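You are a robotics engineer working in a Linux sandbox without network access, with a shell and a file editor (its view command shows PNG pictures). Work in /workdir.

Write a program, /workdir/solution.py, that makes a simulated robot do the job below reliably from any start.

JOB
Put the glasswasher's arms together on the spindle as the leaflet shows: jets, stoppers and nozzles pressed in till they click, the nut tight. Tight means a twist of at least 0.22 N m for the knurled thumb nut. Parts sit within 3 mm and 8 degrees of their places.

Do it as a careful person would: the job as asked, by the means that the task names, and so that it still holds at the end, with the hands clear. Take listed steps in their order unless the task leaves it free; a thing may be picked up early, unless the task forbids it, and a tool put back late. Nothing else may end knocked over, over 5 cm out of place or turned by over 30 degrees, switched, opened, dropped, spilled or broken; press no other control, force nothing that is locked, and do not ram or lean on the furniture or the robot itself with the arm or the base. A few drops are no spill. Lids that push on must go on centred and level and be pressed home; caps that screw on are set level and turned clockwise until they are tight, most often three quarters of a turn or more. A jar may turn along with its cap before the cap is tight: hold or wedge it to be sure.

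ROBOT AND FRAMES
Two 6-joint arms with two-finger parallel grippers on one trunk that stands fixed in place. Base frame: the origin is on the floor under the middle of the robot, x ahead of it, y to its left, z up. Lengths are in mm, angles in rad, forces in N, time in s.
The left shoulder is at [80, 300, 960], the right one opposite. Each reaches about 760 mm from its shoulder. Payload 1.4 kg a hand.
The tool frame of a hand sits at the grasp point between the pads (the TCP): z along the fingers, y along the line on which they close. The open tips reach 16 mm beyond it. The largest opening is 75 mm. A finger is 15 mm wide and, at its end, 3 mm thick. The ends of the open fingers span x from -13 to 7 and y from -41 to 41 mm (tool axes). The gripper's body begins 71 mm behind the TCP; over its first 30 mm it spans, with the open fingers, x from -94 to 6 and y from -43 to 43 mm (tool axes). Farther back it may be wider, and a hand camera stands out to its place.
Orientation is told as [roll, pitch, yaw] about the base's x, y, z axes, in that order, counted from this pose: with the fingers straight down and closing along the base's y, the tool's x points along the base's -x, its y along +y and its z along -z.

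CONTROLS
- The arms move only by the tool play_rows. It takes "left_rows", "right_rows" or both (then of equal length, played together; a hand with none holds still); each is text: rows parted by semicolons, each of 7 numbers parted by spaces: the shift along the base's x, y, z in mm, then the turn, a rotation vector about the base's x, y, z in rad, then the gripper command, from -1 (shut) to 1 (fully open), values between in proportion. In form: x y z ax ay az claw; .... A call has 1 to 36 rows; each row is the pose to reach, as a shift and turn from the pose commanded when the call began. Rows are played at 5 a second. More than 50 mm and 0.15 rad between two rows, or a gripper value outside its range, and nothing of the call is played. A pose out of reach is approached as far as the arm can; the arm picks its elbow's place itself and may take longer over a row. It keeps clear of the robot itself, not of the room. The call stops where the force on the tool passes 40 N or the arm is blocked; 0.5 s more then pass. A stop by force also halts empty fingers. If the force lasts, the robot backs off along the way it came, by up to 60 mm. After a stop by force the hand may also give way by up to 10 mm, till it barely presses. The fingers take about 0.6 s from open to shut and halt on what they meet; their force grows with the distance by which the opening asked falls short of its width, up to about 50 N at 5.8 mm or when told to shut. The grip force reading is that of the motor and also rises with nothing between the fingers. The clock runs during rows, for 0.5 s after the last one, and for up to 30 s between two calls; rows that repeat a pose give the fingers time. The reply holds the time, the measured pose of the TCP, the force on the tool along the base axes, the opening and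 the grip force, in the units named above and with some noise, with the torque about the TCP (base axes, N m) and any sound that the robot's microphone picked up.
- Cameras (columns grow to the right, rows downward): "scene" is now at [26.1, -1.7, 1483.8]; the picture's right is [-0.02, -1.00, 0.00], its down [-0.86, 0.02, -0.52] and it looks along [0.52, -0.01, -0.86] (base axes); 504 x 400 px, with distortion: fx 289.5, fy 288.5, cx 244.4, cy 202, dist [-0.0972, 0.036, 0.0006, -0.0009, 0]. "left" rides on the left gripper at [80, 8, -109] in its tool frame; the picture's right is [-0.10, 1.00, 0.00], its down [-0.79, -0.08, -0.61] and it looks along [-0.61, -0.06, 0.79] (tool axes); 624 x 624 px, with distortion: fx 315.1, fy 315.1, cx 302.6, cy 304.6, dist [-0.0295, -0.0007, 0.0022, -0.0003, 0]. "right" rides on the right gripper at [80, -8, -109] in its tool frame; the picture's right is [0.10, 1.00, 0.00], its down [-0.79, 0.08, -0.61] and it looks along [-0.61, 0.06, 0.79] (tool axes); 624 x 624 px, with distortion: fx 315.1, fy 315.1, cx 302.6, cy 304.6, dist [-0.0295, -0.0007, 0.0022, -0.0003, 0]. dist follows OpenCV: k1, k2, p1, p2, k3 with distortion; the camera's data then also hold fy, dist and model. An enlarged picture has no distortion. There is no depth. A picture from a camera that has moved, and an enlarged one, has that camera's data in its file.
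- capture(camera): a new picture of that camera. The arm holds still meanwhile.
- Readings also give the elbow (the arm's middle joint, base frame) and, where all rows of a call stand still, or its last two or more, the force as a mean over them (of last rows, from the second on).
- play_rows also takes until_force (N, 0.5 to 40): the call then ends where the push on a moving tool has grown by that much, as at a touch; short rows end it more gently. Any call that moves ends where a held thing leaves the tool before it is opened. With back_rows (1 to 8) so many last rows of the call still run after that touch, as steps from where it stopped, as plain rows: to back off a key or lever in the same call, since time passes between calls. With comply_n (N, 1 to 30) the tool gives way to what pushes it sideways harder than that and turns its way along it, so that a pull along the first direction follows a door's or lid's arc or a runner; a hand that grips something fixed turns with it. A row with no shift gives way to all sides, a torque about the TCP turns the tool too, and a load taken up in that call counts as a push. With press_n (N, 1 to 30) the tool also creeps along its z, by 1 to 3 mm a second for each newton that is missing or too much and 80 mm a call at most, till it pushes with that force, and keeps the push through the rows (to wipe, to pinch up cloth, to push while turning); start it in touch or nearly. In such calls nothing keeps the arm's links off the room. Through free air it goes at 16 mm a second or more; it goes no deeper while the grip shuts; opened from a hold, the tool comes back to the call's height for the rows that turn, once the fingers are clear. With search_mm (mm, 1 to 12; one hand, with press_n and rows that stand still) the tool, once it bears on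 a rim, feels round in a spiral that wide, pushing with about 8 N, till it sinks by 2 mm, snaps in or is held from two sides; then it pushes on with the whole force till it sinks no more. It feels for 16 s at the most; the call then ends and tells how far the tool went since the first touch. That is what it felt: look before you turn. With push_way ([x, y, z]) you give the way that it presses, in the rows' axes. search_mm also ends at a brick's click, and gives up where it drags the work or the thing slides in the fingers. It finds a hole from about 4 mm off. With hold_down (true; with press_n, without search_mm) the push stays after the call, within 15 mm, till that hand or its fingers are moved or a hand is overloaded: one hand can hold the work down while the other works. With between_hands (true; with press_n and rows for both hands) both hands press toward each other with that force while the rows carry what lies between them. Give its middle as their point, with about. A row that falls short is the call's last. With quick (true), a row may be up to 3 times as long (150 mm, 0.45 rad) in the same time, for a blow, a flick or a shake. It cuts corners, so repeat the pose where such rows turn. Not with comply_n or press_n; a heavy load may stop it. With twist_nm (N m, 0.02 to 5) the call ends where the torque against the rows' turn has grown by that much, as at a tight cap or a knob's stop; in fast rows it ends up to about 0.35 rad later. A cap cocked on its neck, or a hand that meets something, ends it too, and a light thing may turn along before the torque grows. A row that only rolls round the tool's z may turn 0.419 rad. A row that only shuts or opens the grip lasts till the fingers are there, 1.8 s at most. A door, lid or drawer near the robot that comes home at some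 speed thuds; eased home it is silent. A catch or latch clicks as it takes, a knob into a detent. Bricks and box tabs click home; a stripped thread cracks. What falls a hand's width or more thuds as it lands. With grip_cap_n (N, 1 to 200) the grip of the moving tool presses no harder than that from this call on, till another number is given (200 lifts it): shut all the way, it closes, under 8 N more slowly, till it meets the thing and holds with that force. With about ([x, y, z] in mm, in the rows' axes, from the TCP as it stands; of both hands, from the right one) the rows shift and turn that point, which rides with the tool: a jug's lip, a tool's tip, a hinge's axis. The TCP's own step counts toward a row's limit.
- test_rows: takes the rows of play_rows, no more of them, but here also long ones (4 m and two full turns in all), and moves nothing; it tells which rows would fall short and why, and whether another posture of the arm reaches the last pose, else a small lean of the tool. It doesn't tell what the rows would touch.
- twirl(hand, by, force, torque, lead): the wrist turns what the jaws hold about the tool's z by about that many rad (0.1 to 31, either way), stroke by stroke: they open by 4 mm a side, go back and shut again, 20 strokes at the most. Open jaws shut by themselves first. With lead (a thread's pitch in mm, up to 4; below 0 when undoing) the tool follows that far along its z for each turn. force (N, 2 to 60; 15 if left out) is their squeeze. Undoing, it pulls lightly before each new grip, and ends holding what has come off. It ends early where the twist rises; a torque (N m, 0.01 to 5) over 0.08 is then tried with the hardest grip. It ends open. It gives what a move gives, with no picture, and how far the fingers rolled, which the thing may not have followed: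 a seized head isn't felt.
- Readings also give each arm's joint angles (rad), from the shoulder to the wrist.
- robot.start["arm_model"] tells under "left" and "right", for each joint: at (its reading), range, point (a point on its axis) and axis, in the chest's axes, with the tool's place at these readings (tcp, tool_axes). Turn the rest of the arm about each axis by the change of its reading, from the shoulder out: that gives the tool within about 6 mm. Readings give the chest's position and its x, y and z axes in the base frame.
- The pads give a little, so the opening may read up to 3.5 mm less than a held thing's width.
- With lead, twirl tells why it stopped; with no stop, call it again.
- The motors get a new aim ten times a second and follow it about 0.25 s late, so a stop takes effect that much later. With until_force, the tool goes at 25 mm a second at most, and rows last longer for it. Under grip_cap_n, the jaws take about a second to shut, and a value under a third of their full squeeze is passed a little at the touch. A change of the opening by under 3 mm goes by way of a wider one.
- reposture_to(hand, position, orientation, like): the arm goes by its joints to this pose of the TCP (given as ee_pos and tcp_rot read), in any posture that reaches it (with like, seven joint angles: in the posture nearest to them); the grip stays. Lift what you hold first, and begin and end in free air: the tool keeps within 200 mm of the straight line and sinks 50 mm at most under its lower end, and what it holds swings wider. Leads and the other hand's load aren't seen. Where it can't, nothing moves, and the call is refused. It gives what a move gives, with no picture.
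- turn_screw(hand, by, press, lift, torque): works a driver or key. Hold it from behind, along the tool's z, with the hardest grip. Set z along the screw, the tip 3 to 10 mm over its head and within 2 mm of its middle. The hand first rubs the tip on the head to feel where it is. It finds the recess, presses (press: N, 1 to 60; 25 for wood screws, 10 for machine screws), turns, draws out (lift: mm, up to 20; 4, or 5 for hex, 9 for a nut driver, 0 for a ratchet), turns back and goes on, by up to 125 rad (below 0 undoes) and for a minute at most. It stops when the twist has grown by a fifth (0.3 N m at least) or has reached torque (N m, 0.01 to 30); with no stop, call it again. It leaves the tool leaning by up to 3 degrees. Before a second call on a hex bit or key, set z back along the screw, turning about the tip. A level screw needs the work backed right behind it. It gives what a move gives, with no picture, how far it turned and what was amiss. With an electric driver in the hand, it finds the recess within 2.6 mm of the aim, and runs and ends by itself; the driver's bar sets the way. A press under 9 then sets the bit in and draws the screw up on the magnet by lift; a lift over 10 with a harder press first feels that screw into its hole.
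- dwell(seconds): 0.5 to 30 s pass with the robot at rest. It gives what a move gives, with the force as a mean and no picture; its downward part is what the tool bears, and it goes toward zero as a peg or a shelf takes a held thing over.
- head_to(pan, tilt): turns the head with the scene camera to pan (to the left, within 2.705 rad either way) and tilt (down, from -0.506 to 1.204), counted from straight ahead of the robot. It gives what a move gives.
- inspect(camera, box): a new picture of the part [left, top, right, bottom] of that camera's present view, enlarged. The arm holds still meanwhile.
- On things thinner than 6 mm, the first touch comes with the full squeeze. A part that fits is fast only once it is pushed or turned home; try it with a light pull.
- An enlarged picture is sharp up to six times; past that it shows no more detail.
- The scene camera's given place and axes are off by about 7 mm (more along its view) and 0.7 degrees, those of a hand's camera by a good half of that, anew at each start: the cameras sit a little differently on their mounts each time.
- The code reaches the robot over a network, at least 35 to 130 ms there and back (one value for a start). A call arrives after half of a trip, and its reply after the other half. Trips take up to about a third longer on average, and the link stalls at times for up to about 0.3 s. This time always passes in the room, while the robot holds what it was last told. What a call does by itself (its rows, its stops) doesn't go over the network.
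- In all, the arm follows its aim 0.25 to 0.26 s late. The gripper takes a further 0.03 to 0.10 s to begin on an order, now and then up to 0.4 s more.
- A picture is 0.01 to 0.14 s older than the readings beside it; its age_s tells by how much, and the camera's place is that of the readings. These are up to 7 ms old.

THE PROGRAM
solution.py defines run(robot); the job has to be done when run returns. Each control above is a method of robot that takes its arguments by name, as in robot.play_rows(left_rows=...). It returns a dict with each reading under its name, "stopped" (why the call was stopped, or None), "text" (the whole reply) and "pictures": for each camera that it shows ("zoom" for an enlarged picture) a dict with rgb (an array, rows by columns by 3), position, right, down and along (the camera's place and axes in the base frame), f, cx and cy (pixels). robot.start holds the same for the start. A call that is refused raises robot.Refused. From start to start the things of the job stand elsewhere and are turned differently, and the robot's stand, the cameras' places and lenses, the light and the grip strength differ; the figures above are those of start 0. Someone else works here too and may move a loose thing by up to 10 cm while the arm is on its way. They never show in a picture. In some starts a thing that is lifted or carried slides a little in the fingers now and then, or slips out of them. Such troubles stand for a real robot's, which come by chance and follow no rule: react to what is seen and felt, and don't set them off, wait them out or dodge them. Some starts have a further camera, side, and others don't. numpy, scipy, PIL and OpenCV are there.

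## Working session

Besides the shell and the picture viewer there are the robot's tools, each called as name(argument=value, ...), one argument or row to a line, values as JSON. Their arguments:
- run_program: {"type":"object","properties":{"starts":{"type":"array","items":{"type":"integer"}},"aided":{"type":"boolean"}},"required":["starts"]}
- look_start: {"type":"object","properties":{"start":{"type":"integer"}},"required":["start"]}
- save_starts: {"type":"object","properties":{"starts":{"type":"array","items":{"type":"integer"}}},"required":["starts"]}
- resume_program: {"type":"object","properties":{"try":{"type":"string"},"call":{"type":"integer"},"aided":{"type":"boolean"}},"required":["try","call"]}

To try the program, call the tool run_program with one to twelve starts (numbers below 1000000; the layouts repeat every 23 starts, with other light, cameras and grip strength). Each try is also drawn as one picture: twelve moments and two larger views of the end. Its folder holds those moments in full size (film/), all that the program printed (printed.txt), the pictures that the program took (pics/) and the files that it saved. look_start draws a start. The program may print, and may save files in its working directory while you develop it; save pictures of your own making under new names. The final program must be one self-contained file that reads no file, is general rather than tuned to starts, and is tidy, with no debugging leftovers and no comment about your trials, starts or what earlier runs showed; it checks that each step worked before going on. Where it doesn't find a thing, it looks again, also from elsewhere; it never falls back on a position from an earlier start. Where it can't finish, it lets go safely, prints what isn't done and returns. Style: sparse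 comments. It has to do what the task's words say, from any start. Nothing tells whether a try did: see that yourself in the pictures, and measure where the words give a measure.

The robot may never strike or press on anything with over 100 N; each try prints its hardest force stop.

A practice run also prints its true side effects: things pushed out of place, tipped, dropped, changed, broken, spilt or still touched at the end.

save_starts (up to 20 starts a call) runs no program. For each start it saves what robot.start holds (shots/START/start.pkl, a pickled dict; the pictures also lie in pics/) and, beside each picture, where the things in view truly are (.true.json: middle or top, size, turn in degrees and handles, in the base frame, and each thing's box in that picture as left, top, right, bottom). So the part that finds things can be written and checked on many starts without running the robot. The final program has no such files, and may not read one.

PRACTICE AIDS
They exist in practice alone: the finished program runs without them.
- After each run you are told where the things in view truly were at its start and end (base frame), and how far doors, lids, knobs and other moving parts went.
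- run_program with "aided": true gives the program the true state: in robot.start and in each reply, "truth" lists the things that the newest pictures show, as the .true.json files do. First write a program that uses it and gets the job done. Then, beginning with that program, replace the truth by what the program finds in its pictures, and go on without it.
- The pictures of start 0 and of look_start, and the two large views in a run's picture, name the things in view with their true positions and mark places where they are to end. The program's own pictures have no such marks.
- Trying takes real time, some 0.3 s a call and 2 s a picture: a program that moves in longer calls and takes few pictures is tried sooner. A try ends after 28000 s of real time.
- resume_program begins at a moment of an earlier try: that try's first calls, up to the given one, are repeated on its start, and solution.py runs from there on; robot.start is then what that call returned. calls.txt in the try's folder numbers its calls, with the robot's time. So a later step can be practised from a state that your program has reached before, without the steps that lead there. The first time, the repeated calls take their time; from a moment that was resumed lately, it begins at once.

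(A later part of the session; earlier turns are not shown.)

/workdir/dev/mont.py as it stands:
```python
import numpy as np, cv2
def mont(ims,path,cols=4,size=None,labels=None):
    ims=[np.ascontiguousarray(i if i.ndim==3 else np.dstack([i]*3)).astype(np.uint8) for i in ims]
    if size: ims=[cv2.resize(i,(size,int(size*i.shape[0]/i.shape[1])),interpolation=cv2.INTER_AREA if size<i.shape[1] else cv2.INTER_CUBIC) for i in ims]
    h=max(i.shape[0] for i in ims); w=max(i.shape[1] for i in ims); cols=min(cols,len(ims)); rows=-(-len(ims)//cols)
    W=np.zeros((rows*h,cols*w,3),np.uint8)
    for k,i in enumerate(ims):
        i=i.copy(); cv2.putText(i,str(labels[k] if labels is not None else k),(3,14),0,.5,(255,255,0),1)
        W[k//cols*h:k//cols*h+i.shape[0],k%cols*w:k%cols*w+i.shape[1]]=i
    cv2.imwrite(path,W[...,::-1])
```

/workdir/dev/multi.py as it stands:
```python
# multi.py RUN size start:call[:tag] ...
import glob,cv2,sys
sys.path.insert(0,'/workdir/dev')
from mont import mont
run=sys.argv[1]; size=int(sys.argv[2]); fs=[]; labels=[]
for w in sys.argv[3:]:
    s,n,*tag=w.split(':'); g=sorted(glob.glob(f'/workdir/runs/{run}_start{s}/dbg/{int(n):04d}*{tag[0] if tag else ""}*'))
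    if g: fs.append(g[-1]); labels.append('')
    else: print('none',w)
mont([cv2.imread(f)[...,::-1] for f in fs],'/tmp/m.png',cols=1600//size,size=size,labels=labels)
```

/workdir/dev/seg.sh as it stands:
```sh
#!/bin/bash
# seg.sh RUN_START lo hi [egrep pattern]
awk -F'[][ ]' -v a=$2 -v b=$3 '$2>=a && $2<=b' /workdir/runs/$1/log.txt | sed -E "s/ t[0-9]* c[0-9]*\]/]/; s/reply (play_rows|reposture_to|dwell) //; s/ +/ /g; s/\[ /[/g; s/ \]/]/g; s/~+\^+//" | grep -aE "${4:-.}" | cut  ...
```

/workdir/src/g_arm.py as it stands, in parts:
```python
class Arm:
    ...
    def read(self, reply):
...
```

```bash
cd /workdir && python3 dev/multi.py 043 400 46:571:aim 46:576:aim 46:581:aim 46:586:aim 46:591:aim 46:597:aim 46:614:aim 46:620:aim 46:625:aim 46:635:aim 46:640:aim 46:646:aim 46:651:aim 46:658:aim 46:602:aim 46:609:aim; for s in 43 63 95; do dev/seg.sh 043_start$s 0 9999 | awk '/== fit nut/,/entered nut/' | grep -E "carry|aim|swung|pushed|twist|entered" | cut -c1-120; done
```

```text
[493] carry T[538.9 -53.3 876.8] h30 l37 drop 0.00
[498] aim 0.94 [0.21 0.16 0.2]
[500] swung 0 0 [0.01 0.22 1.33] F [-2.5 -1.5 0.9]
[501] pushed nudge [1.18 0.79 1.96] F [2.98 1.3 1.4]
[502] pushed push [0.75 0.57 0.82] F [-1.57 -0.75 5.]
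[503] twist -30.00 [4.3 -0.42 5.98] F [-3.84 -3. 3.08]
[504] aim 0.94 [0.1 0.19 -0.02]
[509] aim 0.91 [0.3 0.44 0.45]
[512] swung 0 0 [0.5 -0.28 1.51] F [-4.9 -1. 0.5]
[513] pushed nudge [1.35 0.14 2.08] F [3.42 1.24 1.62]
[514] pushed push [2.26 0.97 1.47] F [-1.01 -1.27 6.62]
[515] twist -30.00 [4.27 -1.22 6.38] F [-3.2 -2.74 3.06]
[516] aim 0.91 [0.12 0.11 -0.01]
[521] aim 0.92 [0.03 0.18 0.05]
[524] swung -1.20 0 [0.04 0.33 0.92] F [-4.1 -1.9 2.1]
[525] pushed nudge [-0.75 -0.12 -4.78] F [4.12 2.12 -0.24]
[525] entered nut right T[537. -53.4 887.4] h30 l39 -1.20 0 push [-0.75 -0.12 -4.78]
[644] carry T[532.3 5. 876.5] h30 l39 drop 0.00
[649] aim 0.94 [-0.46 -0.28 -0.56]
[651] swung 0 0 [0.08 0.57 1.38] F [-4.5 -2.4 1.]
[652] pushed nudge [1.13 1.18 1.82] F [2.97 2.1 2.37]
[653] pushed push [2.44 2.06 0.21] F [-1.75 -0.91 6.75]
[654] twist -30.00 [4.17 2.07 6.46] F [-3.13 -3.6 1.88]
[655] aim 0.87 [0.02 0.55 -0.01]
[660] aim 0.95 [0.32 -0.26 0.03]
[662] swung 0 0 [0.39 1.02 1.46] F [-4. -2.2 1.3]
[663] pushed nudge [0.45 1.05 1.67] F [2.95 2.86 1.67]
[664] pushed push [0.63 1.13 0.75] F [-1.62 -0.2 6.86]
[665] twist -30.00 [4.11 2.55 6.18] F [-3.25 -3.76 1.92]
[666] aim 0.86 [0.07 0.48 -0.02]
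[671] aim 0.86 [0.67 -0.49 0.24]
[673] swung -1.20 0 [-1.12 -0.17 0.02] F [-1.7 -0.6 1.8]
[674] pushed nudge [-1.21 -0.92 -5.84] F [4.71 3.19 0.12]
[674] entered nut right T[530.8 2.8 886.7] h30 l39 -1.20 0 push [-1.21 -0.92 -5.84]
[517] carry T[582.2 0.9 875.] h30 l46 drop 0.00
[522] aim 0.81 [0.59 -0.54 0.38]
[525] swung 0 0 [0.95 0.37 1.28] F [-1.9 -1. 0.9]
[526] pushed nudge [1.95 0.94 1.86] F [3.86 2.37 0.97]
[527] pushed push [1.79 0.83 0.48] F [-2.38 -1.09 2.84]
[528] twist -30.00 [3.99 0.77 5.62] F [-3.4 -3.34 1.81]
[529] aim 0.67 [-0.02 -0.29 0.01]
[534] aim 0.82 [0.15 -0.18 0.04]
[537] swung 0 0 [1.03 0.35 1.3] F [-1.2 -1.9 1.4]
[538] pushed nudge [2.56 1.21 1.83] F [3.58 1.94 1.4]
[539] pushed push [2.81 1.35 -0.38] F [-1.21 -0.89 4.47]
[540] twist -30.00 [4.17 0.61 5.58] F [-3.75 -3.29 2.18]
[541] aim 0.66 [0.16 0.43 -0.02]
[546] aim 0.79 [0.76 -0.17 0.93]
[549] swung -1.20 0 [-0.32 0.11 0.65] F [-3.5 -1.4 0.9]
[550] pushed nudge [1.29 1.02 0.92] F [3.99 1.7 1.14]
[551] pushed push [3.25 2.13 0.2] F [0.13 -0.01 4.36]
[552] twist -30.00 [3.04 1.02 4.8] F [-3.93 -3.36 1.93]
[553] aim 0.77 [-0.53 -1.15 0.07]
[558] aim 0.82 [0.38 -0.31 0.2]
[561] swung 1.20 0 [0.2 -0.12 1.46] F [-1.4 -2.3 2.5]
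[562] pushed nudge [1.97 0.89 1.82] F [-0.99 -0.46 1.05]
[563] pushed push [1.76 0.87 1.19] F [-3.98 -2.31 1.49]
[564] twist -30.00 [3.08 0.54 5.71] F [-4.13 -3.32 1.92]
[565] aim 0.76 [0.22 -0.39 -0.05]
[570] aim 0.81 [1.03 -0.07 1.33]
[572] swung -2.40 0 [-0.59 -0.82 -1.24] F [-2.1 -1. 1.5]
[573] pushed nudge [-0.93 -0.75 -6.9] F [5.12 2.24 -0.08]
[573] entered nut right T[580.9 -0.6 885.7] h30 l46 -2.40 0 push [-0.93 -0.75 -6.9]
```

View /tmp/m.png

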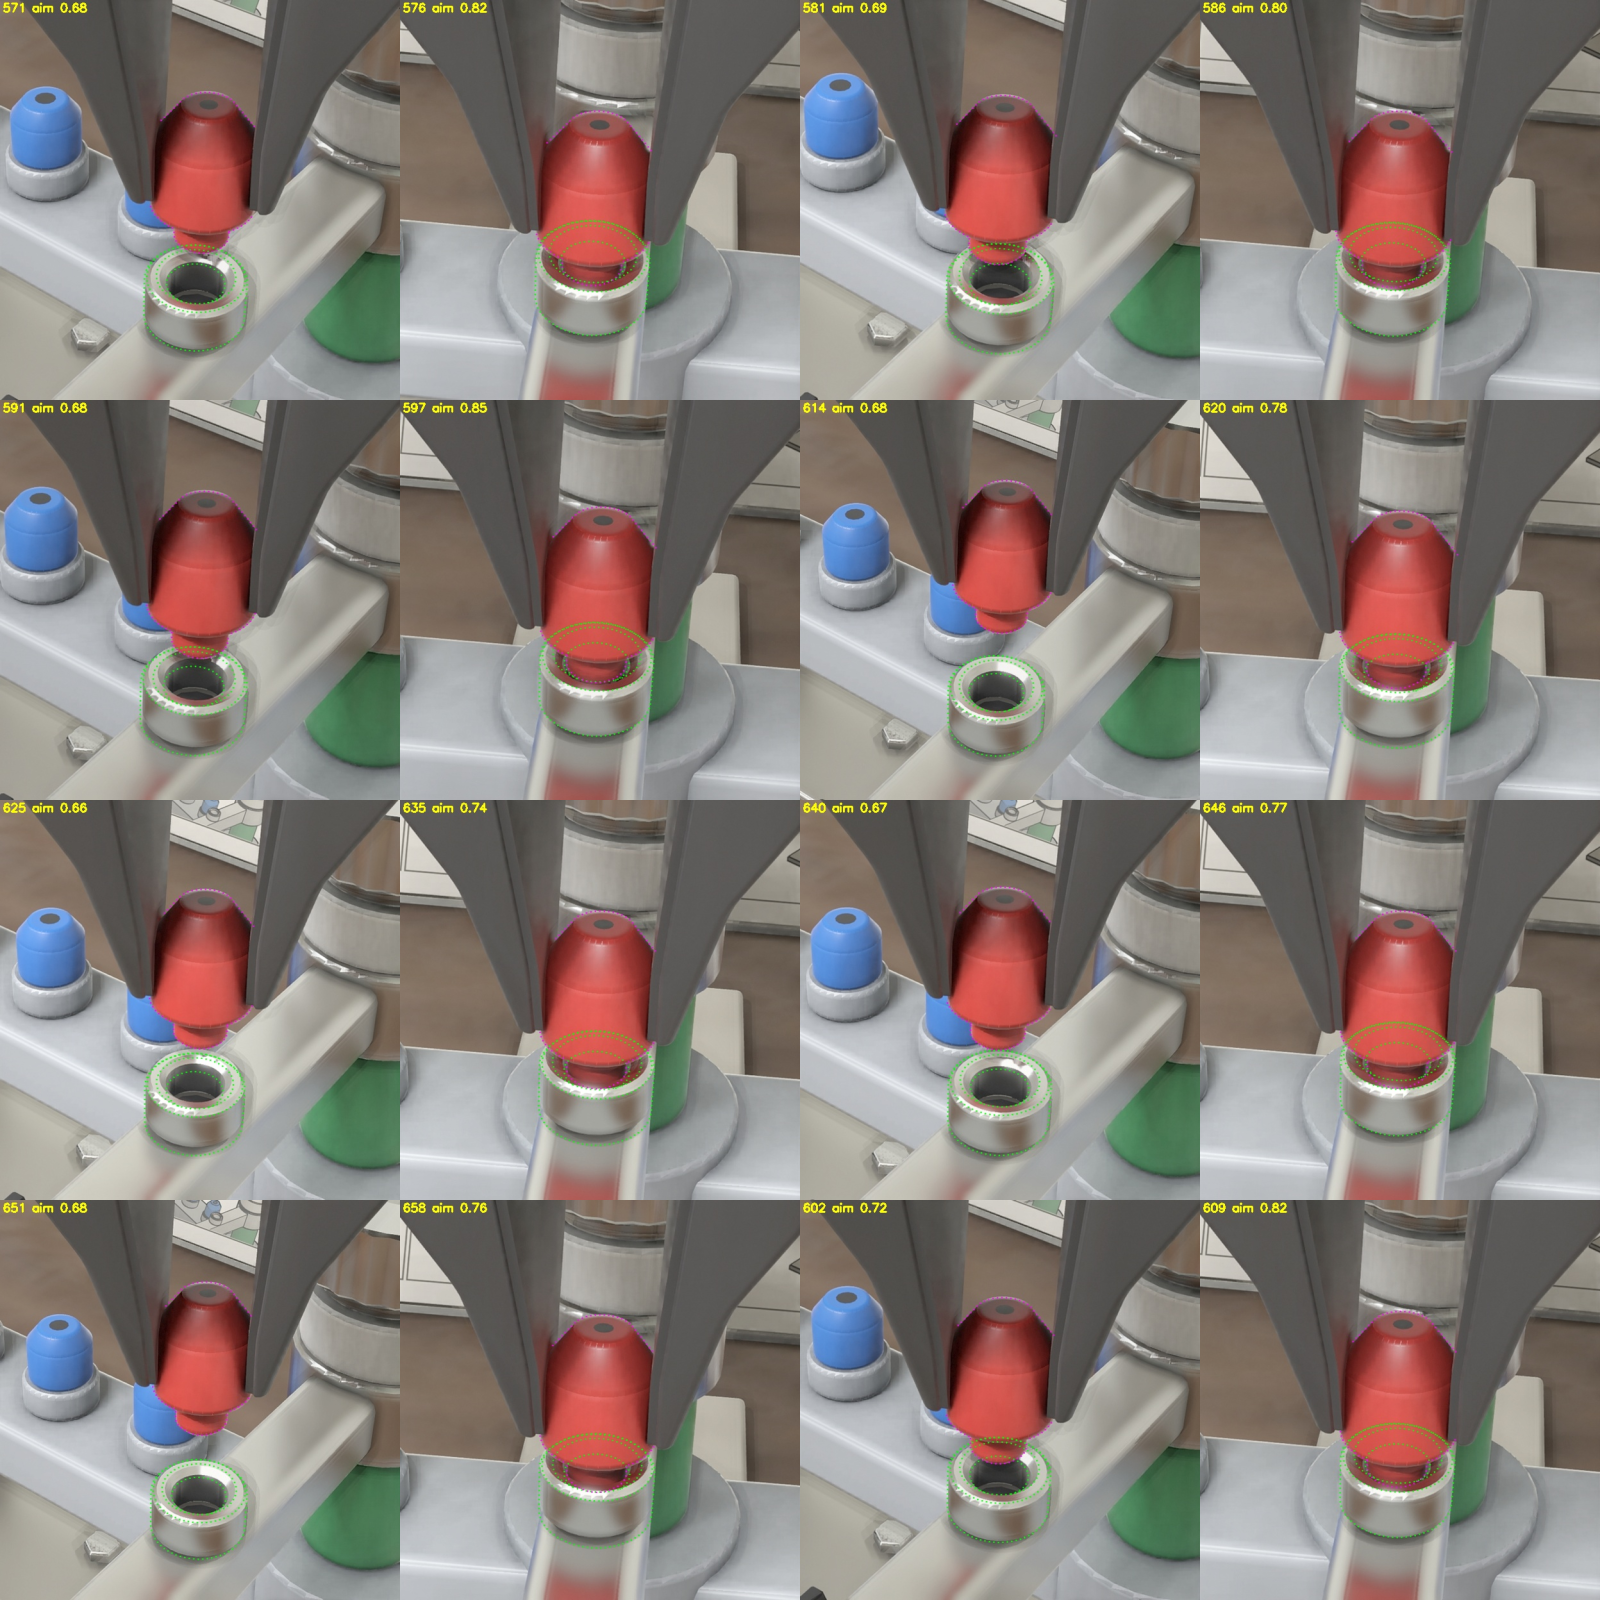

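```bash
cd /workdir && grep -a "entered nut" runs/04[013]_start*/log.txt | sed -e 's/runs.//' -e 's/log.txt.*entered//' ; echo; grep -a "entered bush\|entered sleeve" runs/043_start*/log.txt | sed -e 's/runs.//' -e 's/log.txt.*entered//' | cut -c1-110; python3 - <<'E'
import re,glob,collections
C=collections.Counter()
for f in sorted(glob.glob('runs/04[013]_start*/log.txt')):
    cur=None; L=open(f,errors='ignore').read().split('\n')
    for i,l in enumerate(L):
        if '== fit' in l: cur=l.split('== fit ')[1][:2]
        if cur in('bl','ye','st','no') and ' twist ' in l and 'entered' not in l:
            sw=[x for x in L[i-5:i] if 'swung' in x][-1]
            nxt=[x.split('] ',1)[1].strip()[:40] for x in L[i+1:i+5] if 'entered' in x or 'snap' in x or ' push ' in x]
            print(f[5:16],cur,re.findall(r'\[[^\]]*\]',sw)[1],'twist',re.findall(r'\[[^\]]*\]',l)[1],nxt)
E
```

```text
040_start10/ nut left T[530.7   4.8 889.6] h-30 l29 0 0 push [-0.76  0.96 -4.73]
040_start12/ nut right T[539.1  -2.4 886.9] h30 l29 0 0 twist [-1.69 -1.28 -6.29]
040_start13/ nut right T[542.  -53.5 890.2] h30 l29 0 0 push [-0.8  -0.33 -3.73]
040_start14/ nut right T[541.9 -54.6 889.4] h30 l20 0 0 nudge [-0.69 -0.85 -5.07]
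040_start15/ nut left T[552.7  58.  891. ] h-30 l28 -1.20 0 nudge [-0.19 -0.05 -3.81]
040_start16/ nut right T[ 541.2 -100.8  887.9] h30 l21 0 0 push [-0.51 -0.64 -5.1 ]
040_start18/ nut right T[535.  -54.8 888.3] h30 l20 0 0 nudge [-0.62 -0.4  -4.72]
040_start19/ nut right T[532.8 -51.  887.6] h30 l28 0 0 nudge [-0.97 -0.56 -5.38]
040_start3/ nut right T[581.4  -0.8 887.2] h31 l41 -2.40 0 push [-1.33 -0.42 -4.77]
040_start6/ nut right T[538.6 -55.1 886.7] h30 l20 0 0 nudge [-0.13  0.14 -5.31]
040_start7/ nut right T[542.   -9.9 888.5] h30 l28 0 0 nudge [-0.53 -0.82 -5.73]
040_start8/ nut left T[538.6  44.  885.7] h-30 l29 0 0 push [-1.28  0.45 -6.18]
043_start101/ nut right T[ 536.8 -155.   889.7] h15 l21 0 0 push [-0.18  0.06 -5.31]
043_start43/ nut right T[537.  -53.4 887.4] h30 l39 -1.20 0 push [-0.75 -0.12 -4.78]
043_start44/ nut right T[553.2 -99.5 887.6] h29 l29 0 0 push [-0.97 -0.8  -6.25]
043_start45/ nut left T[530.2  55.2 889.2] h-30 l29 0 0 push [-1.59  1.12 -4.41]
043_start46/ nut right T[536.7 -48.1 888.1] h30 l29 0 0 twist [-2.12 -0.9  -5.83]
043_start47/ nut left T[540.1  51.2 888.1] h-29 l29 0 0 push [-0.46  0.88 -5.67]
043_start48/ nut right T[540.  -59.1 887.3] h30 l29 0 0 push [-0.72 -0.6  -6.04]
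043_start50/ nut right T[530.  -54.3 888.4] h30 l29 0 0 push [-1.6  -1.29 -5.56]
043_start51/ nut right T[ 489.6 -204.6  885.5] h15 l10 0 0 push [-0.95 -0.42 -8.57]
043_start57/ nut right T[545.7  -8.5 891.1] h30 l36 0 0 nudge [-1.28 -0.88 -4.09]
043_start63/ nut right T[530.8   2.8 886.7] h30 l39 -1.20 0 push [-1.21 -0.92 -5.84]
043_start95/ nut right T[580.9  -0.6 885.7] h30 l46 -2.40 0 push [-0.93 -0.75 -6.9 ]

043_start101/ bush right T[ 530.7 -157.2  877.7] h15 l30 0 0 push [ -1.98  -1.03 -11.48]
043_start101/ sleeve right T[ 532.7 -155.8  893.9] h15 l37 0 0 nudge [-0.78 -0.11 -5.7 ]
043_start101/ bush right T[ 535.8 -155.5  885.3] h15 l22 0 0 nudge [-0.18  0.19 -4.66]
043_start43/ bush left T[539.4 -40.7 876.8] h-60 l53 0 0 push [-0.73  0.44 -8.46]
043_start43/ sleeve right T[538.6 -53.4 896.2] h30 l30 0 0 nudge [-0.11 -0.5  -4.33]
043_start43/ bush left T[537.9 -45.2 881.6] h-30 l38 0 0 nudge [-1.64  0.3  -6.19]
043_start44/ bush right T[ 551.9 -100.   883.6] h30 l29 0 0 nudge [-0.94 -0.33 -4.82]
043_start44/ sleeve left T[553.1 -93.4 896.8] h-45 l49 0 0 nudge [-0.71 -0.44 -3.52]
043_start44/ bush left T[552.8 -90.1 882.3] h-45 l54 0 0 push [-0.44  0.7  -5.81]
043_start45/ bush left T[532.1  54.2 882.2] h-30 l31 0 0 push [-2.66  1.5  -7.59]
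043_start45/ sleeve left T[531.7  54.7 892.3] h-30 l45 0 0 nudge [-0.8   0.64 -7.38]
043_start45/ bush left T[529.9  55.  884.5] h-30 l29 0 0 nudge [-1.53  0.7  -4.61]
043_start46/ bush left T[536.5 -39.8 883.6] h-30 l38 0 0 nudge [-1.44 -0.1  -3.95]
043_start46/ sleeve left T[535.7 -39.4 885.3] h-30 l38 0 0 push [ -3.14   1.01 -14.43]
043_start46/ bush left T[538.8 -40.1 884. ] h-30 l37 0 0 nudge [-0.43  0.46 -4.45]
043_start47/ bush left T[539.1  51.1 883.4] h-30 l29 0 0 nudge [-1.12  0.44 -5.67]
043_start47/ sleeve left T[540.4  49.5 896.1] h-30 l30 0 0 nudge [-0.74 -0.61 -4.56]
043_start47/ bush left T[540.2  51.9 882.2] h-30 l30 0 0 nudge [ 0.29  0.82 -6.29]
043_start48/ bush right T[538.5 -60.7 877.4] h30 l29 0 0 push [ -1.66  -1.37 -11.16]
043_start48/ sleeve left T[539.4 -52.3 890.3] h-30 l45 0 0 nudge [ -1.52   0.94 -10.42]
043_start48/ bush left T[539.2 -52.6 883. ] h-30 l37 0 0 nudge [-1.5   1.03 -5.07]
043_start50/ bush right T[531.2 -54.  884. ] h30 l29 0 0 nudge [-1.57 -1.39 -6.53]
043_start50/ sleeve right T[532.2 -52.8 895. ] h31 l30 0 0 nudge [-1.24  0.17 -5.98]
043_start50/ bush left T[530.9 -45.  876.5] h-30 l38 0 0 push [ -3.15   1.95 -10.65]
043_start51/ bush right T[ 485.5 -205.5  881.6] h15 l37 0 0 nudge [-1.92 -0.27 -6.7 ]
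043_start51/ sleeve left T[ 487.4 -197.1  886. ] h-45 l51 0 0 push [ -1.67   1.53 -14.29]
043_start51/ bush right T[ 484.3 -205.8  878.3] h15 l52 0 0 nudge [-1.14 -1.07 -8.41]
043_start57/ bush right T[544.9  -8.5 884.8] h30 l36 0 0 nudge [-0.96 -0.92 -5.33]
043_start57/ sleeve left T[544.1  -0.8 894.2] h-30 l40 0 0 nudge [ 0.89 -0.21 -4.93]
043_start57/ bush left T[543.5  -1.5 881.5] h-30 l38 0 0 nudge [-0.96 -0.69 -5.62]
043_start63/ bush left T[531.4  12.1 883. ] h-30 l30 0 0 nudge [-1.43  1.35 -6.22]
043_start63/ sleeve left T[531.4  12.  895.6] h-30 l38 0 0 nudge [-0.89  0.72 -4.32]
043_start63/ bush left T[531.9  11.7 881.9] h-30 l30 0 0 nudge [-0.9   0.72 -7.26]
043_start95/ bush right T[581.5   3.7 864.8] h0 l44 0 0 None [ -3.59  -0.83 -21.66]
043_start95/ sleeve left T[582.2   8.3 895.6] h-30 l46 0 0 nudge [-1.96  0.78 -5.02]
043_start95/ bush left T[583.    9.3 879.5] h-30 l38 0 0 push [-0.57  1.43 -9.29]
040_start10 st [-0.43  0.47  1.39] twist [1.33 2.38 5.15] []
040_start10 st [-1.04  0.12  1.26] twist [1.53 2.25 5.25] []
040_start10 st [ 0.02 -0.33  0.68] twist [1.23 2.46 5.  ] []
040_start10 st [-0.48  0.35  1.6 ] twist [1.86 1.84 5.32] []
040_start10 st [-0.11 -0.15  1.44] twist [2.07 3.12 5.18] []
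040_start10 st [ 0.35 -0.5   1.75] twist [1.83 1.79 5.82] []
040_start10 st [-0.51  0.08  0.58] twist [-0.48  0.78  4.23] []
040_start10 st [ 0.45 -0.46  0.54] twist [1.4  1.25 4.53] []
040_start10 st [ 0.58 -0.37 -0.15] twist [1.23 1.48 3.54] []
040_start10 st [-0.51 -0.63  0.34] twist [0.4  1.76 4.72] []
040_start10 st [-0.57  0.54  1.3 ] twist [0.43 1.64 5.5 ] []
040_start10 st [ 0.07 -0.42  0.19] twist [2.63 2.36 4.51] []
040_start10 st [0.87 0.06 0.43] twist [0.94 1.12 4.88] []
040_start10 st [ 0.53 -0.16  0.44] twist [2.46 2.09 4.35] []
040_start10 st [-0.06 -0.09 -0.24] twist [1.38 1.59 4.41] []
040_start10 no [-0.51 -0.6   0.46] twist [-0.64  0.06  2.05] ['entered nozzle right T[472.2   2.3 870.8', 'push 5 [-1.03 -0.24  2.5 ] [-0.17  0.33 ', "reply play_rows {'heard': 'snap'}", 'push 9 [-1.47 -0.62 -1.2 ] [-0.28  0.61 ']
040_start10 no [-0.82  0.15 -0.58] twist [ 2.14 -2.2   2.35] ['entered nozzle left T[595.4   5.8 869.8]', 'push 5 [ 2.85 -2.28  2.03] [ 0.47 -0.73 ', 'push 9 [ 1.51 -1.16  0.62] [ 3.38 -2.39 ', "reply play_rows {'heard': 'snap'}"]
040_start10 no [ 1.15 -1.37 -0.26] twist [ 1.81 -2.36  2.15] ['entered nozzle left T[418.7   8.  869.4]', 'push 5 [ 1.28 -1.4   1.98] [-1.46  0.16 ', 'push 9 [ 0.03 -0.42 -0.33] [-0.85 -0.11 ', "reply play_rows {'heard': 'snap'}"]
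040_start10 no [-0.57 -0.62  0.94] twist [ 1.19 -0.43  2.55] ['entered nozzle left T[646.6  10.7 864.2]', 'push 5 [ 0.54 -0.1   2.19] [-5.41  1.54 ', 'push 9 [ 0.01 -0.1  -2.85] [-0.38  0.05 ', "reply play_rows {'stopped': 'stopped in "]
040_start12 no [ 0.12  0.63 -0.83] twist [1.23 1.23 2.44] ['entered nozzle right T[480.8   0.9 868.2', 'push 5 [0.8  0.96 2.76] [-0.41 -0.48  8.', 'push 9 [0.28 0.65 0.77] [-0.49 -0.49 11.', "reply play_rows {'heard': 'snap'}"]
040_start12 no [ 0.22 -0.1  -1.2 ] twist [1.55 0.42 1.77] ['entered nozzle right T[600.2   0.3 868.3', 'push 5 [0.96 0.07 2.18] [-0.18 -0.32  5.', 'push 9 [ 0.22 -0.09 -0.44] [4.09 2.01 8.', "reply play_rows {'heard': 'snap'}"]
040_start12 no [-0.03  0.11  0.02] twist [0.65 0.11 1.81] ['entered nozzle left T[430.5   4.4 868.1]', "reply play_rows {'heard': 'snap'}", 'push 5 [-0.05  0.18 -0.51] [ 1.6  -0.53 ']
040_start12 no [-1.18 -0.64 -0.76] twist [-1.31 -0.42  1.17] ['entered nozzle right T[651.   -1.2 864.7', 'push 5 [-1.53 -0.54 -0.71] [-4.79 -2.31 ', 'push 9 [-2.21 -0.93 -2.34] [-5.47 -2.72 ', "reply play_rows {'stopped': 'stopped in "]
040_start13 no [-1.82 -1.02  1.27] twist [-1.48 -0.92  1.98] ['entered nozzle right T[598.8 -51.1 869.1', 'push 5 [-1.97 -1.17  1.8 ] [-2.01 -0.73 ', 'push 9 [-2.33 -1.04  0.33] [-3.59 -1.55 ', "reply play_rows {'heard': 'snap'}"]
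040_start13 no [-0.1   0.31 -0.06] twist [0.54 0.02 2.18] ['entered nozzle right T[429.4 -49.5 869. ', 'push 5 [-0.04 -0.3   2.57] [2.31 1.57 9.', "reply play_rows {'heard': 'snap'}", 'push 9 [-0.3  -0.68 -1.02] [-1.04 -0.83 ']
040_start13 no [0.49 0.08 0.53] twist [3.22 1.28 4.85] []
040_start13 no [ 0.4   0.02 -0.62] twist [2.06 0.74 2.97] ['entered nozzle right T[656.5 -52.5 866.9', 'push 5 [1.34 0.42 2.97] [0.74 0.1  7.63]', 'push 9 [2.36 1.1  4.56] [-0.02  0.34 12.']
040_start13 no [-1.74 -0.83 -1.6 ] twist [-2.08 -0.82  1.83] ['entered nozzle right T[652.1 -54.2 867.2', 'push 5 [-2.56 -1.04  0.9 ] [-4.56 -1.87 ', "reply play_rows {'heard': 'snap'}", 'push 9 [-3.02 -1.15 -5.28] [-5.22 -2.11 ']
040_start14 no [ 0.09 -0.17 -0.24] twist [ 0.18 -0.11  2.05] ['entered nozzle right T[481.4 -51.6 869.4', 'push 5 [-0.33 -0.37  2.87] [3.78 2.08 5.', "reply play_rows {'heard': 'snap'}", 'push 9 [-0.41 -0.46 -1.92] [ 0.73  0.55 ']
040_start14 no [-0.53  0.08  1.12] twist [-0.83  0.21  2.13] ['entered nozzle right T[596.4 -52.  867.1', "reply play_rows {'heard': 'snap'}", 'push 5 [-1.25 -0.34 -0.71] [-0.1   1.47 ']
040_start14 no [ 0.89  0.6  -1.84] twist [1.   0.71 0.79] ['entered nozzle right T[419.4 -51.4 864.9', 'push 5 [0.43 0.24 0.02] [-2.2  -0.55 10.', 'push 9 [-0.44 -0.01 -0.31] [ 1.32 -0.37 ', 'push 14 [-2.15 -0.31 -2.47] [3.27 1.97 9']
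040_start15 no [-0.05  0.23 -0.16] twist [-0.19  0.39  2.23] ['entered nozzle left T[495.5  58.2 869. ]', 'push 5 [-0.57  0.61  2.34] [-0.2  -0.2  ', "reply play_rows {'heard': 'snap'}", 'push 9 [-1.37  1.14 -1.68] [ 1.11 -0.56 ']
040_start15 no [-0.29  0.05 -1.28] twist [-0.4   0.68  1.5 ] ['entered nozzle left T[613.7  61.  866.7]', 'push 5 [-1.22  0.84  2.14] [ 4.68 -0.55 ', 'push 9 [-1.33  1.47 -0.88] [-4.19  1.58 ', "reply play_rows {'heard': 'snap'}"]
040_start15 no [-0.35 -0.34 -0.09] twist [-0.32  0.56  2.35] ['entered nozzle right T[435.8  52.2 871.7', 'push 5 [-0.45  0.03  3.3 ] [-3.65 -3.16 ', "reply play_rows {'heard': 'snap'}", 'push 9 [-1.19 -0.74 -0.56] [-1.91 -0.34 ']
040_start15 no [ 0.15  0.03 -0.29] twist [ 0.18 -0.65  0.8 ] ['entered nozzle left T[666.5  60.8 867. ]', 'push 5 [-0.58  0.41 -0.96] [-2.11  0.75 ', 'push 9 [-0.98  0.58 -1.52] [-4.23  1.34 ', "reply play_rows {'stopped': 'stopped in "]
040_start16 no [ 0.25  0.55 -1.35] twist [0.12 0.85 0.79] ['entered nozzle right T[480.5 -98.4 867.3', 'push 5 [-0.22  0.64  1.56] [-2.37 -0.61 ', 'push 9 [-0.31  0.84  0.44] [-2.14  0.23 ', "reply play_rows {'heard': 'snap'}"]
040_start16 no [-0.12  0.02 -0.31] twist [0.5  1.09 1.83] ['entered nozzle right T[601.4 -95.9 868.3', 'push 5 [-0.08  0.85  1.41] [0.17 1.02 8.', "reply play_rows {'heard': 'snap'}", 'push 9 [-0.8   0.68 -2.83] [-4.88 -1.02 ']
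040_start16 no [-0.3  -0.71 -0.65] twist [-0.14 -0.26  2.21] ['entered nozzle right T[429.1 -98.6 870.3', 'push 5 [-0.38 -0.35  2.67] [0.86 1.28 8.', 'push 9 [-0.4  -0.32  1.81] [-1.36 -0.73 ', "reply play_rows {'heard': 'snap'}"]
040_start16 no [-0.09 -0.77 -0.43] twist [-0.99  1.24  1.34] ['entered nozzle right T[649.5 -94.7 865.8', 'push 5 [-1.65  0.98  0.83] [-4.35 -1.08 ', "reply play_rows {'heard': 'snap'}", 'push 9 [-1.98  1.18 -4.05] [-1.19  1.11 ']
040_start18 no [-1.47 -0.24 -2.02] twist [-1.    0.22  1.18] ['entered nozzle right T[591.9 -53.2 868.5', 'push 5 [-1.31 -0.03  1.58] [-0.8   0.7  ', 'push 9 [-2.07 -0.15 -0.68] [-0.35  0.72 ', "reply play_rows {'heard': 'snap'}"]
040_start19 no [-0.18  0.52  0.31] twist [-0.04 -0.05  0.74] ['entered nozzle right T[474.  -49.  867.9', 'push 5 [-0.46 -0.27  2.29] [-5.03 -2.96 ', "reply play_rows {'heard': 'snap'}", 'push 9 [-0.52 -0.36 -1.59] [-1.1  -0.56 ']
040_start19 no [0.45 0.18 0.37] twist [ 0.28 -0.16  1.63] ['entered nozzle right T[591.9 -48.1 866.5', 'push 5 [-0.45 -0.58  2.6 ] [4.48 2.68 4.', 'push 9 [-1.   -0.81 -0.17] [-3.72 -2.29 ', "reply play_rows {'heard': 'snap'}"]
040_start19 no [ 0.11 -0.24  1.17] twist [ 0.1  -0.09  2.72] ['entered nozzle right T[419.5 -49.1 868. ', 'push 5 [-0.35 -0.4   2.95] [ 0.83  0.38 ', "reply play_rows {'heard': 'snap'}", 'push 9 [-0.53 -0.55 -0.35] [ 0.67  0.83 ']
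040_start19 no [-0.54 -0.57 -0.38] twist [-1.06  0.4   3.23] []
040_start19 no [-0.94 -0.34 -0.05] twist [-0.41 -0.44  1.62] ['entered nozzle right T[644.3 -49.7 865.7', 'push 5 [-1.24 -0.82  1.07] [-7.14 -2.92 ', 'push 9 [-1.9  -1.16 -1.77] [-7.23 -3.64 ', "reply play_rows {'stopped': 'stopped in "]
040_start3/ no [-0.93 -0.16  0.29] twist [-1.1   0.34  1.38] ['entered nozzle right T[522.8   3.3 868.4', 'push 5 [-1.56  0.25  1.47] [-3.2  -0.68 ', "reply play_rows {'heard': 'snap'}", 'push 9 [-1.94  0.53 -1.24] [ 1.75  2.15 ']
040_start3/ no [ 0.15  0.2  -0.71] twist [-0.34  0.61  1.17] ['entered nozzle right T[464.1   2.8 865.4', 'push 5 [-0.54  0.54  1.57] [-3.81 -1.87 ', 'push 9 [-1.15  0.29 -0.51] [-2.23 -0.44 ', "reply play_rows {'heard': 'snap'}"]
040_start6/ no [-0.47  0.12 -0.33] twist [ 0.25 -0.41  1.84] ['entered nozzle right T[477.3 -54.  869.5', 'push 5 [-0.23 -0.45  2.33] [1.86 0.43 7.', "reply play_rows {'heard': 'snap'}", 'push 9 [-0.32 -0.52 -1.76] [2.53 1.35 9.']
040_start6/ no [-0.92 -0.15  0.26] twist [-1.04 -0.05  1.56] ['entered nozzle right T[592.8 -54.2 867.6', 'push 5 [-0.93 -0.26  2.12] [-3.24 -0.6  ', "reply play_rows {'heard': 'snap'}", 'push 9 [-2.07 -0.25 -3.64] [-0.17  0.36 ']
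040_start6/ no [-0.07  0.76 -0.87] twist [ 1.07 -0.15  1.87] ['entered nozzle right T[423.8 -55.1 868.2', 'push 5 [ 0.73 -0.01  2.36] [-3.49 -2.71 ', "reply play_rows {'heard': 'snap'}", 'push 9 [ 0.42  0.31 -2.18] [ 1.9   0.61 ']
040_start6/ no [-0.51 -0.89 -1.82] twist [0.59 1.47 1.12] ['entered nozzle right T[648.2 -51.4 866.6', 'push 5 [0.62 1.13 1.73] [1.74 2.67 8.29]', 'push 9 [-0.77  1.33 -0.37] [3.34 2.28 7.', "reply play_rows {'heard': 'snap'}"]
040_start7/ ye [ 1.93  0.73 -1.26] twist [-1.8   0.31 -3.71] ['entered yellow jet right T[539.6 107.5 8']
040_start7/ no [-0.44  0.18 -0.09] twist [-0.02 -0.12  2.36] ['entered nozzle right T[483.1  -6.9 869.7', "reply play_rows {'heard': 'snap'}", 'push 5 [-0.62 -0.53 -0.45] [0.97 1.05 9.']
040_start7/ no [-0.71  0.2  -0.66] twist [-0.06 -0.06  1.86] ['entered nozzle left T[602.2  -0.6 867.4]', 'push 5 [-1.27  0.3   1.  ] [-0.87  1.25 ', 'push 9 [-1.07  0.22  0.27] [-5.12  2.65 ', "reply play_rows {'stopped': 'stopped in "]
040_start7/ no [-0.43  0.04  0.93] twist [-0.46 -0.35  1.05] ['entered nozzle right T[652.  -10.4 865.2', 'push 5 [-0.68 -0.42  0.95] [-4.23 -2.55 ', "reply play_rows {'stopped': 'stopped in ", 'push 9 [-0.29 -0.42 -1.1 ] [1.63 0.52 8.']
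040_start8/ no [ 1.33 -0.36 -0.13] twist [ 1.35 -0.36  2.37] ['entered nozzle left T[482.3  44.2 868.8]', "reply play_rows {'heard': 'snap'}", 'push 5 [0.17 0.38 0.47] [0.19 0.46 9.25]']
040_start8/ no [0.14 0.13 1.54] twist [-0.51  1.29  1.79] ['entered nozzle right T[596.3  39.1 867.6', 'push 5 [-1.12  0.8   0.36] [-1.62  0.94 ', 'push 9 [-1.11  1.43 -1.69] [-3.72 -1.17 ', "reply play_rows {'heard': 'snap'}"]
040_start8/ no [-0.72 -0.33 -0.07] twist [-0.6   0.5   2.23] ['entered nozzle right T[426.1  40.4 869.9', 'push 5 [-0.61  0.08  2.74] [-0.97  0.73 ', 'push 9 [-0.59  0.06  0.63] [-4.8  -3.94 ', "reply play_rows {'heard': 'snap'}"]
040_start8/ no [ 0.87 -0.23  1.49] twist [ 1.47 -0.41  2.93] ['entered nozzle left T[653.8  44.6 864.4]', 'push 5 [ 0.52 -0.16  3.31] [-6.38  2.2  ', "reply play_rows {'stopped': 'stopped in ", 'push 9 [ 1.23 -0.75  0.5 ] [-1.7   1.08 ']
041_start26 no [ 0.04  0.59 -1.68] twist [ 3.04 -0.77  2.71] ['entered nozzle left T[697.3  14.4 862.2]', 'push 5 [ 2.49 -0.5   2.13] [-1.29  0.62 ', 'push 9 [-2.52  1.78 -2.79] [ 4.94 -1.95 ']
041_start3/ no [-0.74 -0.58 -0.79] twist [-1.14  0.46  0.28] ['entered nozzle right T[689.7   1.5 862.6', 'push 5 [-1.62  0.21 -0.35] [-8.04 -3.02 ', 'push 9 [-0.93  0.6   1.18] [-4.53 -1.5  ']
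041_start49 no [0.15 0.72 0.18] twist [-0.71  0.36  0.96] ['entered nozzle right T[688.3   4.  860.8', 'push 5 [-1.29  0.05  0.23] [-5.74 -2.66 ', 'push 9 [-0.52  0.32  1.37] [-3.04 -1.02 ']
043_start10 no [ 0.28  0.41 -0.25] twist [0.78 0.29 2.59] ['entered nozzle right T[ 476.  -152.8  86', 'push 5 [-0.02  0.02  3.13] [2.79 0.89 9.', "reply play_rows {'heard': 'snap'}", 'push 9 [-0.    0.01 -0.72] [ 1.21  0.62 ']
043_start10 no [-0.22 -0.41  0.44] twist [-0.08  0.3   2.44] ['entered nozzle right T[ 595.1 -153.1  87', 'push 5 [-0.44  0.2   2.95] [-3.   -0.73 ', 'push 9 [-1.49 -0.12  0.42] [-1.25 -0.55 ', "reply play_rows {'heard': 'snap'}"]
043_start10 no [ 0.12  0.24 -0.46] twist [ 0.91 -0.35  2.17] ['entered nozzle right T[ 423.3 -154.2  86', 'push 5 [ 0.48 -0.17  2.28] [ 0.75 -0.53 ', 'push 9 [0.85 0.09 1.81] [-3.05 -1.25  9.', "reply play_rows {'heard': 'snap'}"]
043_start10 no [-0.24 -0.81 -1.02] twist [-0.12 -0.58  2.17] ['entered nozzle right T[ 645.5 -157.1  86', 'push 5 [-1.26 -0.1   0.67] [-2.58 -0.93 ', 'push 9 [-1.25 -0.42 -1.82] [-7.17 -1.51 ', "reply play_rows {'stopped': 'stopped in "]
043_start43 no [0.46 0.37 0.68] twist [0.96 0.65 2.8 ] ['entered nozzle right T[481.3 -49.4 869.9', 'push 5 [0.47 0.35 3.07] [-0.13 -0.06  9.', "reply play_rows {'heard': 'snap'}", 'push 9 [ 0.08  0.07 -0.63] [-0.45  0.09 ']
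043_start43 no [-0.15 -0.09  1.  ] twist [ 0.15 -0.07  1.51] ['entered nozzle right T[598.  -50.3 868.2', 'push 5 [-0.38 -0.32  1.96] [-4.64 -2.31 ', "reply play_rows {'heard': 'snap'}", 'push 9 [-1.67 -1.05 -3.25] [-1.14  0.02 ']
043_start43 no [-0.01  0.03 -0.3 ] twist [0.77 0.81 1.61] ['entered nozzle right T[424.3 -48.3 868.6', 'push 5 [0.16 0.41 2.31] [-0.96 -0.16  9.', "reply play_rows {'heard': 'snap'}", 'push 9 [-0.05  0.22 -1.23] [-0.62 -0.32 ']
043_start43 no [-0.97 -0.27  0.79] twist [-0.68 -0.19  2.66] ['entered nozzle right T[649.  -54.2 866.8', 'push 5 [-1.56 -0.48  2.42] [-4.92 -1.35 ', 'push 9 [-2.38 -0.83 -0.57] [-5.72 -1.91 ', "reply play_rows {'stopped': 'stopped in "]
043_start44 no [ 0.7   0.07 -2.23] twist [2.13 0.54 0.64] ['entered nozzle right T[496.1 -96.9 868.7', 'push 5 [1.73 0.67 2.41] [-3.98 -2.02  4.', 'push 9 [1.28 0.52 0.73] [ 0.73 -0.02 10.', "reply play_rows {'heard': 'snap'}"]
043_start44 no [0.88 0.48 0.58] twist [1.02 0.57 2.  ] ['entered nozzle right T[613.7 -94.7 867.6', 'push 5 [0.07 0.28 2.09] [-1.99 -0.76  7.', 'push 9 [-0.37  0.22  0.71] [-1.02 -0.2  ', "reply play_rows {'heard': 'snap'}"]
043_start44 no [ 0.02  0.61 -0.08] twist [-0.15  0.8   2.11] ['entered nozzle right T[667.  -94.7 868.6', 'push 5 [-1.34  0.29  0.72] [-2.63  0.17 ', 'push 9 [-1.54  0.49  0.22] [-3.24 -0.31 ', "reply play_rows {'stopped': 'stopped in "]
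043_start45 bl [ 1.16  0.62 -0.28] twist [-0.9  -0.14 -2.8 ] ['entered blue jet right T[531.5 -32.3 816']
043_start45 no [-0.67  0.33  1.53] twist [-0.45 -0.15  1.77] ['entered nozzle left T[474.3  55.3 867.3]', 'push 5 [-0.68 -0.01  2.77] [-4.81  2.47 ', "reply play_rows {'heard': 'snap'}", 'push 9 [-1.52  0.46 -0.73] [ 0.73 -0.12 ']
043_start45 no [-1.36  0.65 -0.11] twist [-0.86  0.57  1.99] ['entered nozzle left T[593.6  56.2 867.9]', "reply play_rows {'heard': 'snap'}", 'push 5 [-1.81  0.91 -1.01] [0.21 0.43 8.']
043_start45 no [ 0.53 -0.14  0.93] twist [0.3  0.82 2.32] ['entered nozzle right T[417.   50.5 868.4', 'push 5 [-0.26  0.23  2.56] [ 0.57  0.7  ', "reply play_rows {'heard': 'snap'}", 'push 9 [-0.45 -0.01 -1.29] [-0.83 -0.33 ']
043_start45 no [-1.01  0.65 -0.46] twist [-0.69  1.12  1.15] ['entered nozzle left T[647.1  58.6 865.5]', 'push 5 [-0.84  1.32  1.29] [-6.97  3.68 ', 'push 9 [-1.85  1.99 -0.37] [1.36 0.16 7.', "reply play_rows {'stopped': 'stopped in "]
043_start46 no [-0.06 -0.53  0.7 ] twist [0.35 0.61 3.64] []
043_start46 no [0.24 0.55 1.96] twist [0.72 1.82 3.68] []
043_start46 no [1.61 0.37 1.54] twist [2.47 1.61 3.82] []
043_start46 no [-1.48 -1.04  0.66] twist [-0.87 -0.38  3.71] []
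043_start46 no [1.72 0.73 0.85] twist [2.19 1.7  3.85] []
043_start46 no [-1.35 -1.32  0.4 ] twist [-0.94 -0.01  3.09] []
043_start46 no [ 0.07 -1.27  0.87] twist [ 0.58 -0.32  3.36] []
043_start46 no [-0.78  0.47  1.95] twist [0.1  1.77 3.13] []
043_start46 no [-0.33 -0.13  0.9 ] twist [0.78 0.4  3.23] []
043_start46 no [ 0.02 -0.05  0.92] twist [0.88 1.34 3.16] []
043_start46 no [0.63 0.17 1.2 ] twist [1.26 1.08 3.61] []
043_start46 no [-1.26 -0.95  1.38] twist [-0.88 -0.    2.31] ['entered nozzle right T[479.6 -44.8 869.2', 'push 5 [-1.43 -0.48  2.59] [-0.59  0.54 ', "reply play_rows {'heard': 'snap'}", 'push 9 [-1.73 -0.7   0.16] [-0.33 -0.16 ']
043_start46 no [-0.02 -0.09  1.39] twist [0.45 0.43 3.58] []
043_start46 no [ 0.04 -0.12  0.43] twist [0.82 0.8  2.97] ['entered nozzle right T[596.6 -44.4 869.3', 'push 5 [0.2  0.41 3.02] [-4.46 -2.64  4.', 'push 9 [-0.26  0.28  1.66] [-2.55 -1.39 ', "reply play_rows {'heard': 'snap'}"]
043_start46 no [ 0.02 -0.05  0.13] twist [1.41 1.01 2.79] ['entered nozzle right T[426.2 -45.1 869.2', 'push 5 [0.63 0.54 3.33] [3.07 2.08 6.45]', "reply play_rows {'heard': 'snap'}", 'push 9 [ 0.49  0.4  -0.12] [-0.29  0.   ']
043_start46 no [-0.24  0.31  0.45] twist [0.24 0.45 1.23] ['entered nozzle right T[649.9 -46.1 866.6', 'push 5 [-0.58  0.07  1.19] [-0.72 -0.59 ', 'push 9 [-1.37 -0.15 -0.96] [ 0.66  0.26 ', "reply play_rows {'stopped': 'stopped in "]
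043_start47 no [-0.89 -0.26 -1.01] twist [0.46 0.18 2.06] ['entered nozzle right T[479.8  46.3 868.4', 'push 5 [-0.07 -0.28  2.17] [-1.28 -1.32 ', "reply play_rows {'heard': 'snap'}", 'push 9 [-0.39 -0.51 -2.07] [-0.57 -1.13 ']
043_start47 no [-0.7  -0.58  0.15] twist [-1.13 -0.5   1.54] ['entered nozzle right T[596.8  47.6 869.2', 'push 5 [-1.32 -0.61  1.6 ] [-6.66 -4.91 ', "reply play_rows {'heard': 'snap'}", 'push 9 [-1.88 -1.09 -4.24] [-3.41 -2.3  ']
043_start47 no [-0.55 -0.02 -0.29] twist [-0.28 -0.77  2.55] ['entered nozzle right T[427.   46.6 869.9', "reply play_rows {'heard': 'snap'}", 'push 5 [-1.04 -0.92 -0.78] [-1.3  -1.96 ']
043_start47 no [-0.8  -0.11  0.93] twist [-0.54 -0.29  1.58] ['entered nozzle left T[653.7  52.9 864.2]', 'push 5 [-1.47 -1.08  0.88] [-1.81  1.52 ', "reply play_rows {'heard': 'snap'}", 'push 9 [-1.67  0.47 -3.8 ] [-2.2   0.75 ']
043_start48 no [0.24 0.19 0.44] twist [0.26 0.58 2.57] ['entered nozzle right T[482.1 -55.5 868.8', 'push 5 [-0.72 -0.    2.86] [-0.39 -0.34 ', "reply play_rows {'heard': 'snap'}", 'push 9 [-0.97 -0.48 -1.15] [-3.1  -1.64 ']
043_start48 no [-0.2  -0.37  0.71] twist [-0.17  0.39  2.02] ['entered nozzle right T[598.3 -55.5 867.4', 'push 5 [-0.75 -0.08  2.27] [-3.48 -2.02 ', "reply play_rows {'heard': 'snap'}", 'push 9 [-1.66 -0.6  -2.38] [-0.88 -0.08 ']
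043_start48 no [0.11 0.35 0.25] twist [0.39 0.88 1.87] ['entered nozzle right T[426.7 -55.2 868.2', "reply play_rows {'heard': 'snap'}", 'push 5 [-0.46  0.29 -0.61] [0.76 0.94 9.']
043_start48 no [-0.6  -1.05 -0.11] twist [-0.62 -0.24  4.72] []
043_start48 no [-1.41 -0.5   0.07] twist [-1.49 -0.57  2.1 ] ['entered nozzle right T[651.9 -58.9 865.7', 'push 5 [-2.07 -0.85  1.98] [-8.29 -3.85 ', "reply play_rows {'stopped': 'stopped in ", 'push 9 [-1.52 -0.75 -0.76] [-3.95 -1.47 ']
043_start50 no [-0.67  0.42  0.39] twist [-0.35  1.89  1.55] ['entered nozzle right T[590.1 -49.2 866. ', 'push 5 [-0.8   1.24  1.64] [-4.33 -1.   ', 'push 9 [-1.36  1.7  -0.29] [1.95 2.15 8.', "reply play_rows {'stopped': 'stopped in "]
043_start57 no [0.12 0.32 1.33] twist [1.12 1.03 3.07] []
043_start57 no [-0.14 -0.21 -0.13] twist [1.78 1.69 2.5 ] ['entered nozzle right T[488.3  -4.4 869.5', 'push 5 [0.67 0.94 3.29] [4.11 2.79 6.08]', 'push 9 [0.58 0.86 2.04] [-3.39 -2.45  9.', "reply play_rows {'heard': 'snap'}"]
043_start57 no [ 0.66  0.21 -0.32] twist [ 0.46 -0.17  1.22] ['entered nozzle left T[606.3   2.3 865.8]', 'push 5 [-0.13  0.2   1.82] [-4.2   2.25 ', "reply play_rows {'heard': 'snap'}", 'push 9 [-1.18  0.72 -3.8 ] [-2.01  1.48 ']
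043_start57 no [-0.63  0.04 -1.14] twist [ 0.52 -0.01  1.97] ['entered nozzle left T[436.   -1.4 870.1]', 'push 5 [-0.26  0.69  2.9 ] [ 3.66 -2.36 ', 'push 9 [-0.46  0.09  1.45] [-3.12  3.07 ', "reply play_rows {'heard': 'snap'}"]
043_start57 no [ 0.65  0.43 -0.72] twist [ 0.44 -0.03  2.25] ['entered nozzle left T[660.9  -0.  866.3]', 'push 5 [-0.88  0.56  0.24] [-5.06  2.52 ', 'push 9 [-0.46 -0.76  1.38] [-4.11  2.09 ']
043_start63 no [ 0.28  0.25 -0.02] twist [ 0.01 -0.54  1.59] ['entered nozzle left T[476.3  10.5 868.3]', 'push 5 [-0.48  0.25  1.89] [-0.84  0.17 ', 'push 9 [-0.76  0.18  0.45] [-2.42  1.14 ', "reply play_rows {'heard': 'snap'}"]
043_start63 no [-0.07 -0.03  0.55] twist [0.09 2.   2.18] ['entered nozzle right T[589.2   8.  867.7', 'push 5 [-0.78  1.45  2.07] [-4.65 -1.84 ', "reply play_rows {'heard': 'snap'}", 'push 9 [-1.39  1.63 -3.84] [-3.41 -0.64 ']
043_start63 no [-0.29  0.34  0.22] twist [-0.52  0.85  1.9 ] ['entered nozzle left T[646.9  17.8 866.2]', 'push 5 [-0.99  1.08  0.32] [-2.55  2.42 ', 'push 9 [-1.28  1.49 -0.69] [-2.28  2.3  ', "reply play_rows {'stopped': 'stopped in "]
043_start95 bl [ 0.6  -0.04 -0.6 ] twist [1.   3.47 3.45] []
043_start95 no [ 0.29  0.18 -1.49] twist [-0.74  0.32  1.39] ['entered nozzle left T[643.1  13.1 867.4]', 'push 5 [-0.64  0.34  1.77] [-2.96  0.85 ', 'push 9 [-1.6   0.71 -2.7 ] [ 0.71 -0.17 ', "reply play_rows {'stopped': 'stopped in "]
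043_start95 no [-0.29  0.3  -0.72] twist [-0.38  0.36  1.36] ['entered nozzle right T[463.2   2.9 865.9', 'push 5 [-0.61  0.03  1.49] [-4.48 -2.77 ', "reply play_rows {'heard': 'snap'}", 'push 9 [-1.05  0.07 -2.97] [-2.16 -0.45 ']
043_start95 no [ 0.83 -0.37 -0.27] twist [0.59 1.54 3.17] []
043_start95 no [-0.52  0.37 -0.19] twist [-0.15  1.32  3.33] []
043_start95 no [ 0.03 -0.21 -0.18] twist [-0.49  0.09  0.14] ['entered nozzle right T[689.    0.4 862.5', 'push 5 [-1.01 -0.18  0.04] [-7.18 -3.96 ', 'push 9 [-0.58 -0.03  1.22] [-4.29 -2.35 ']
```

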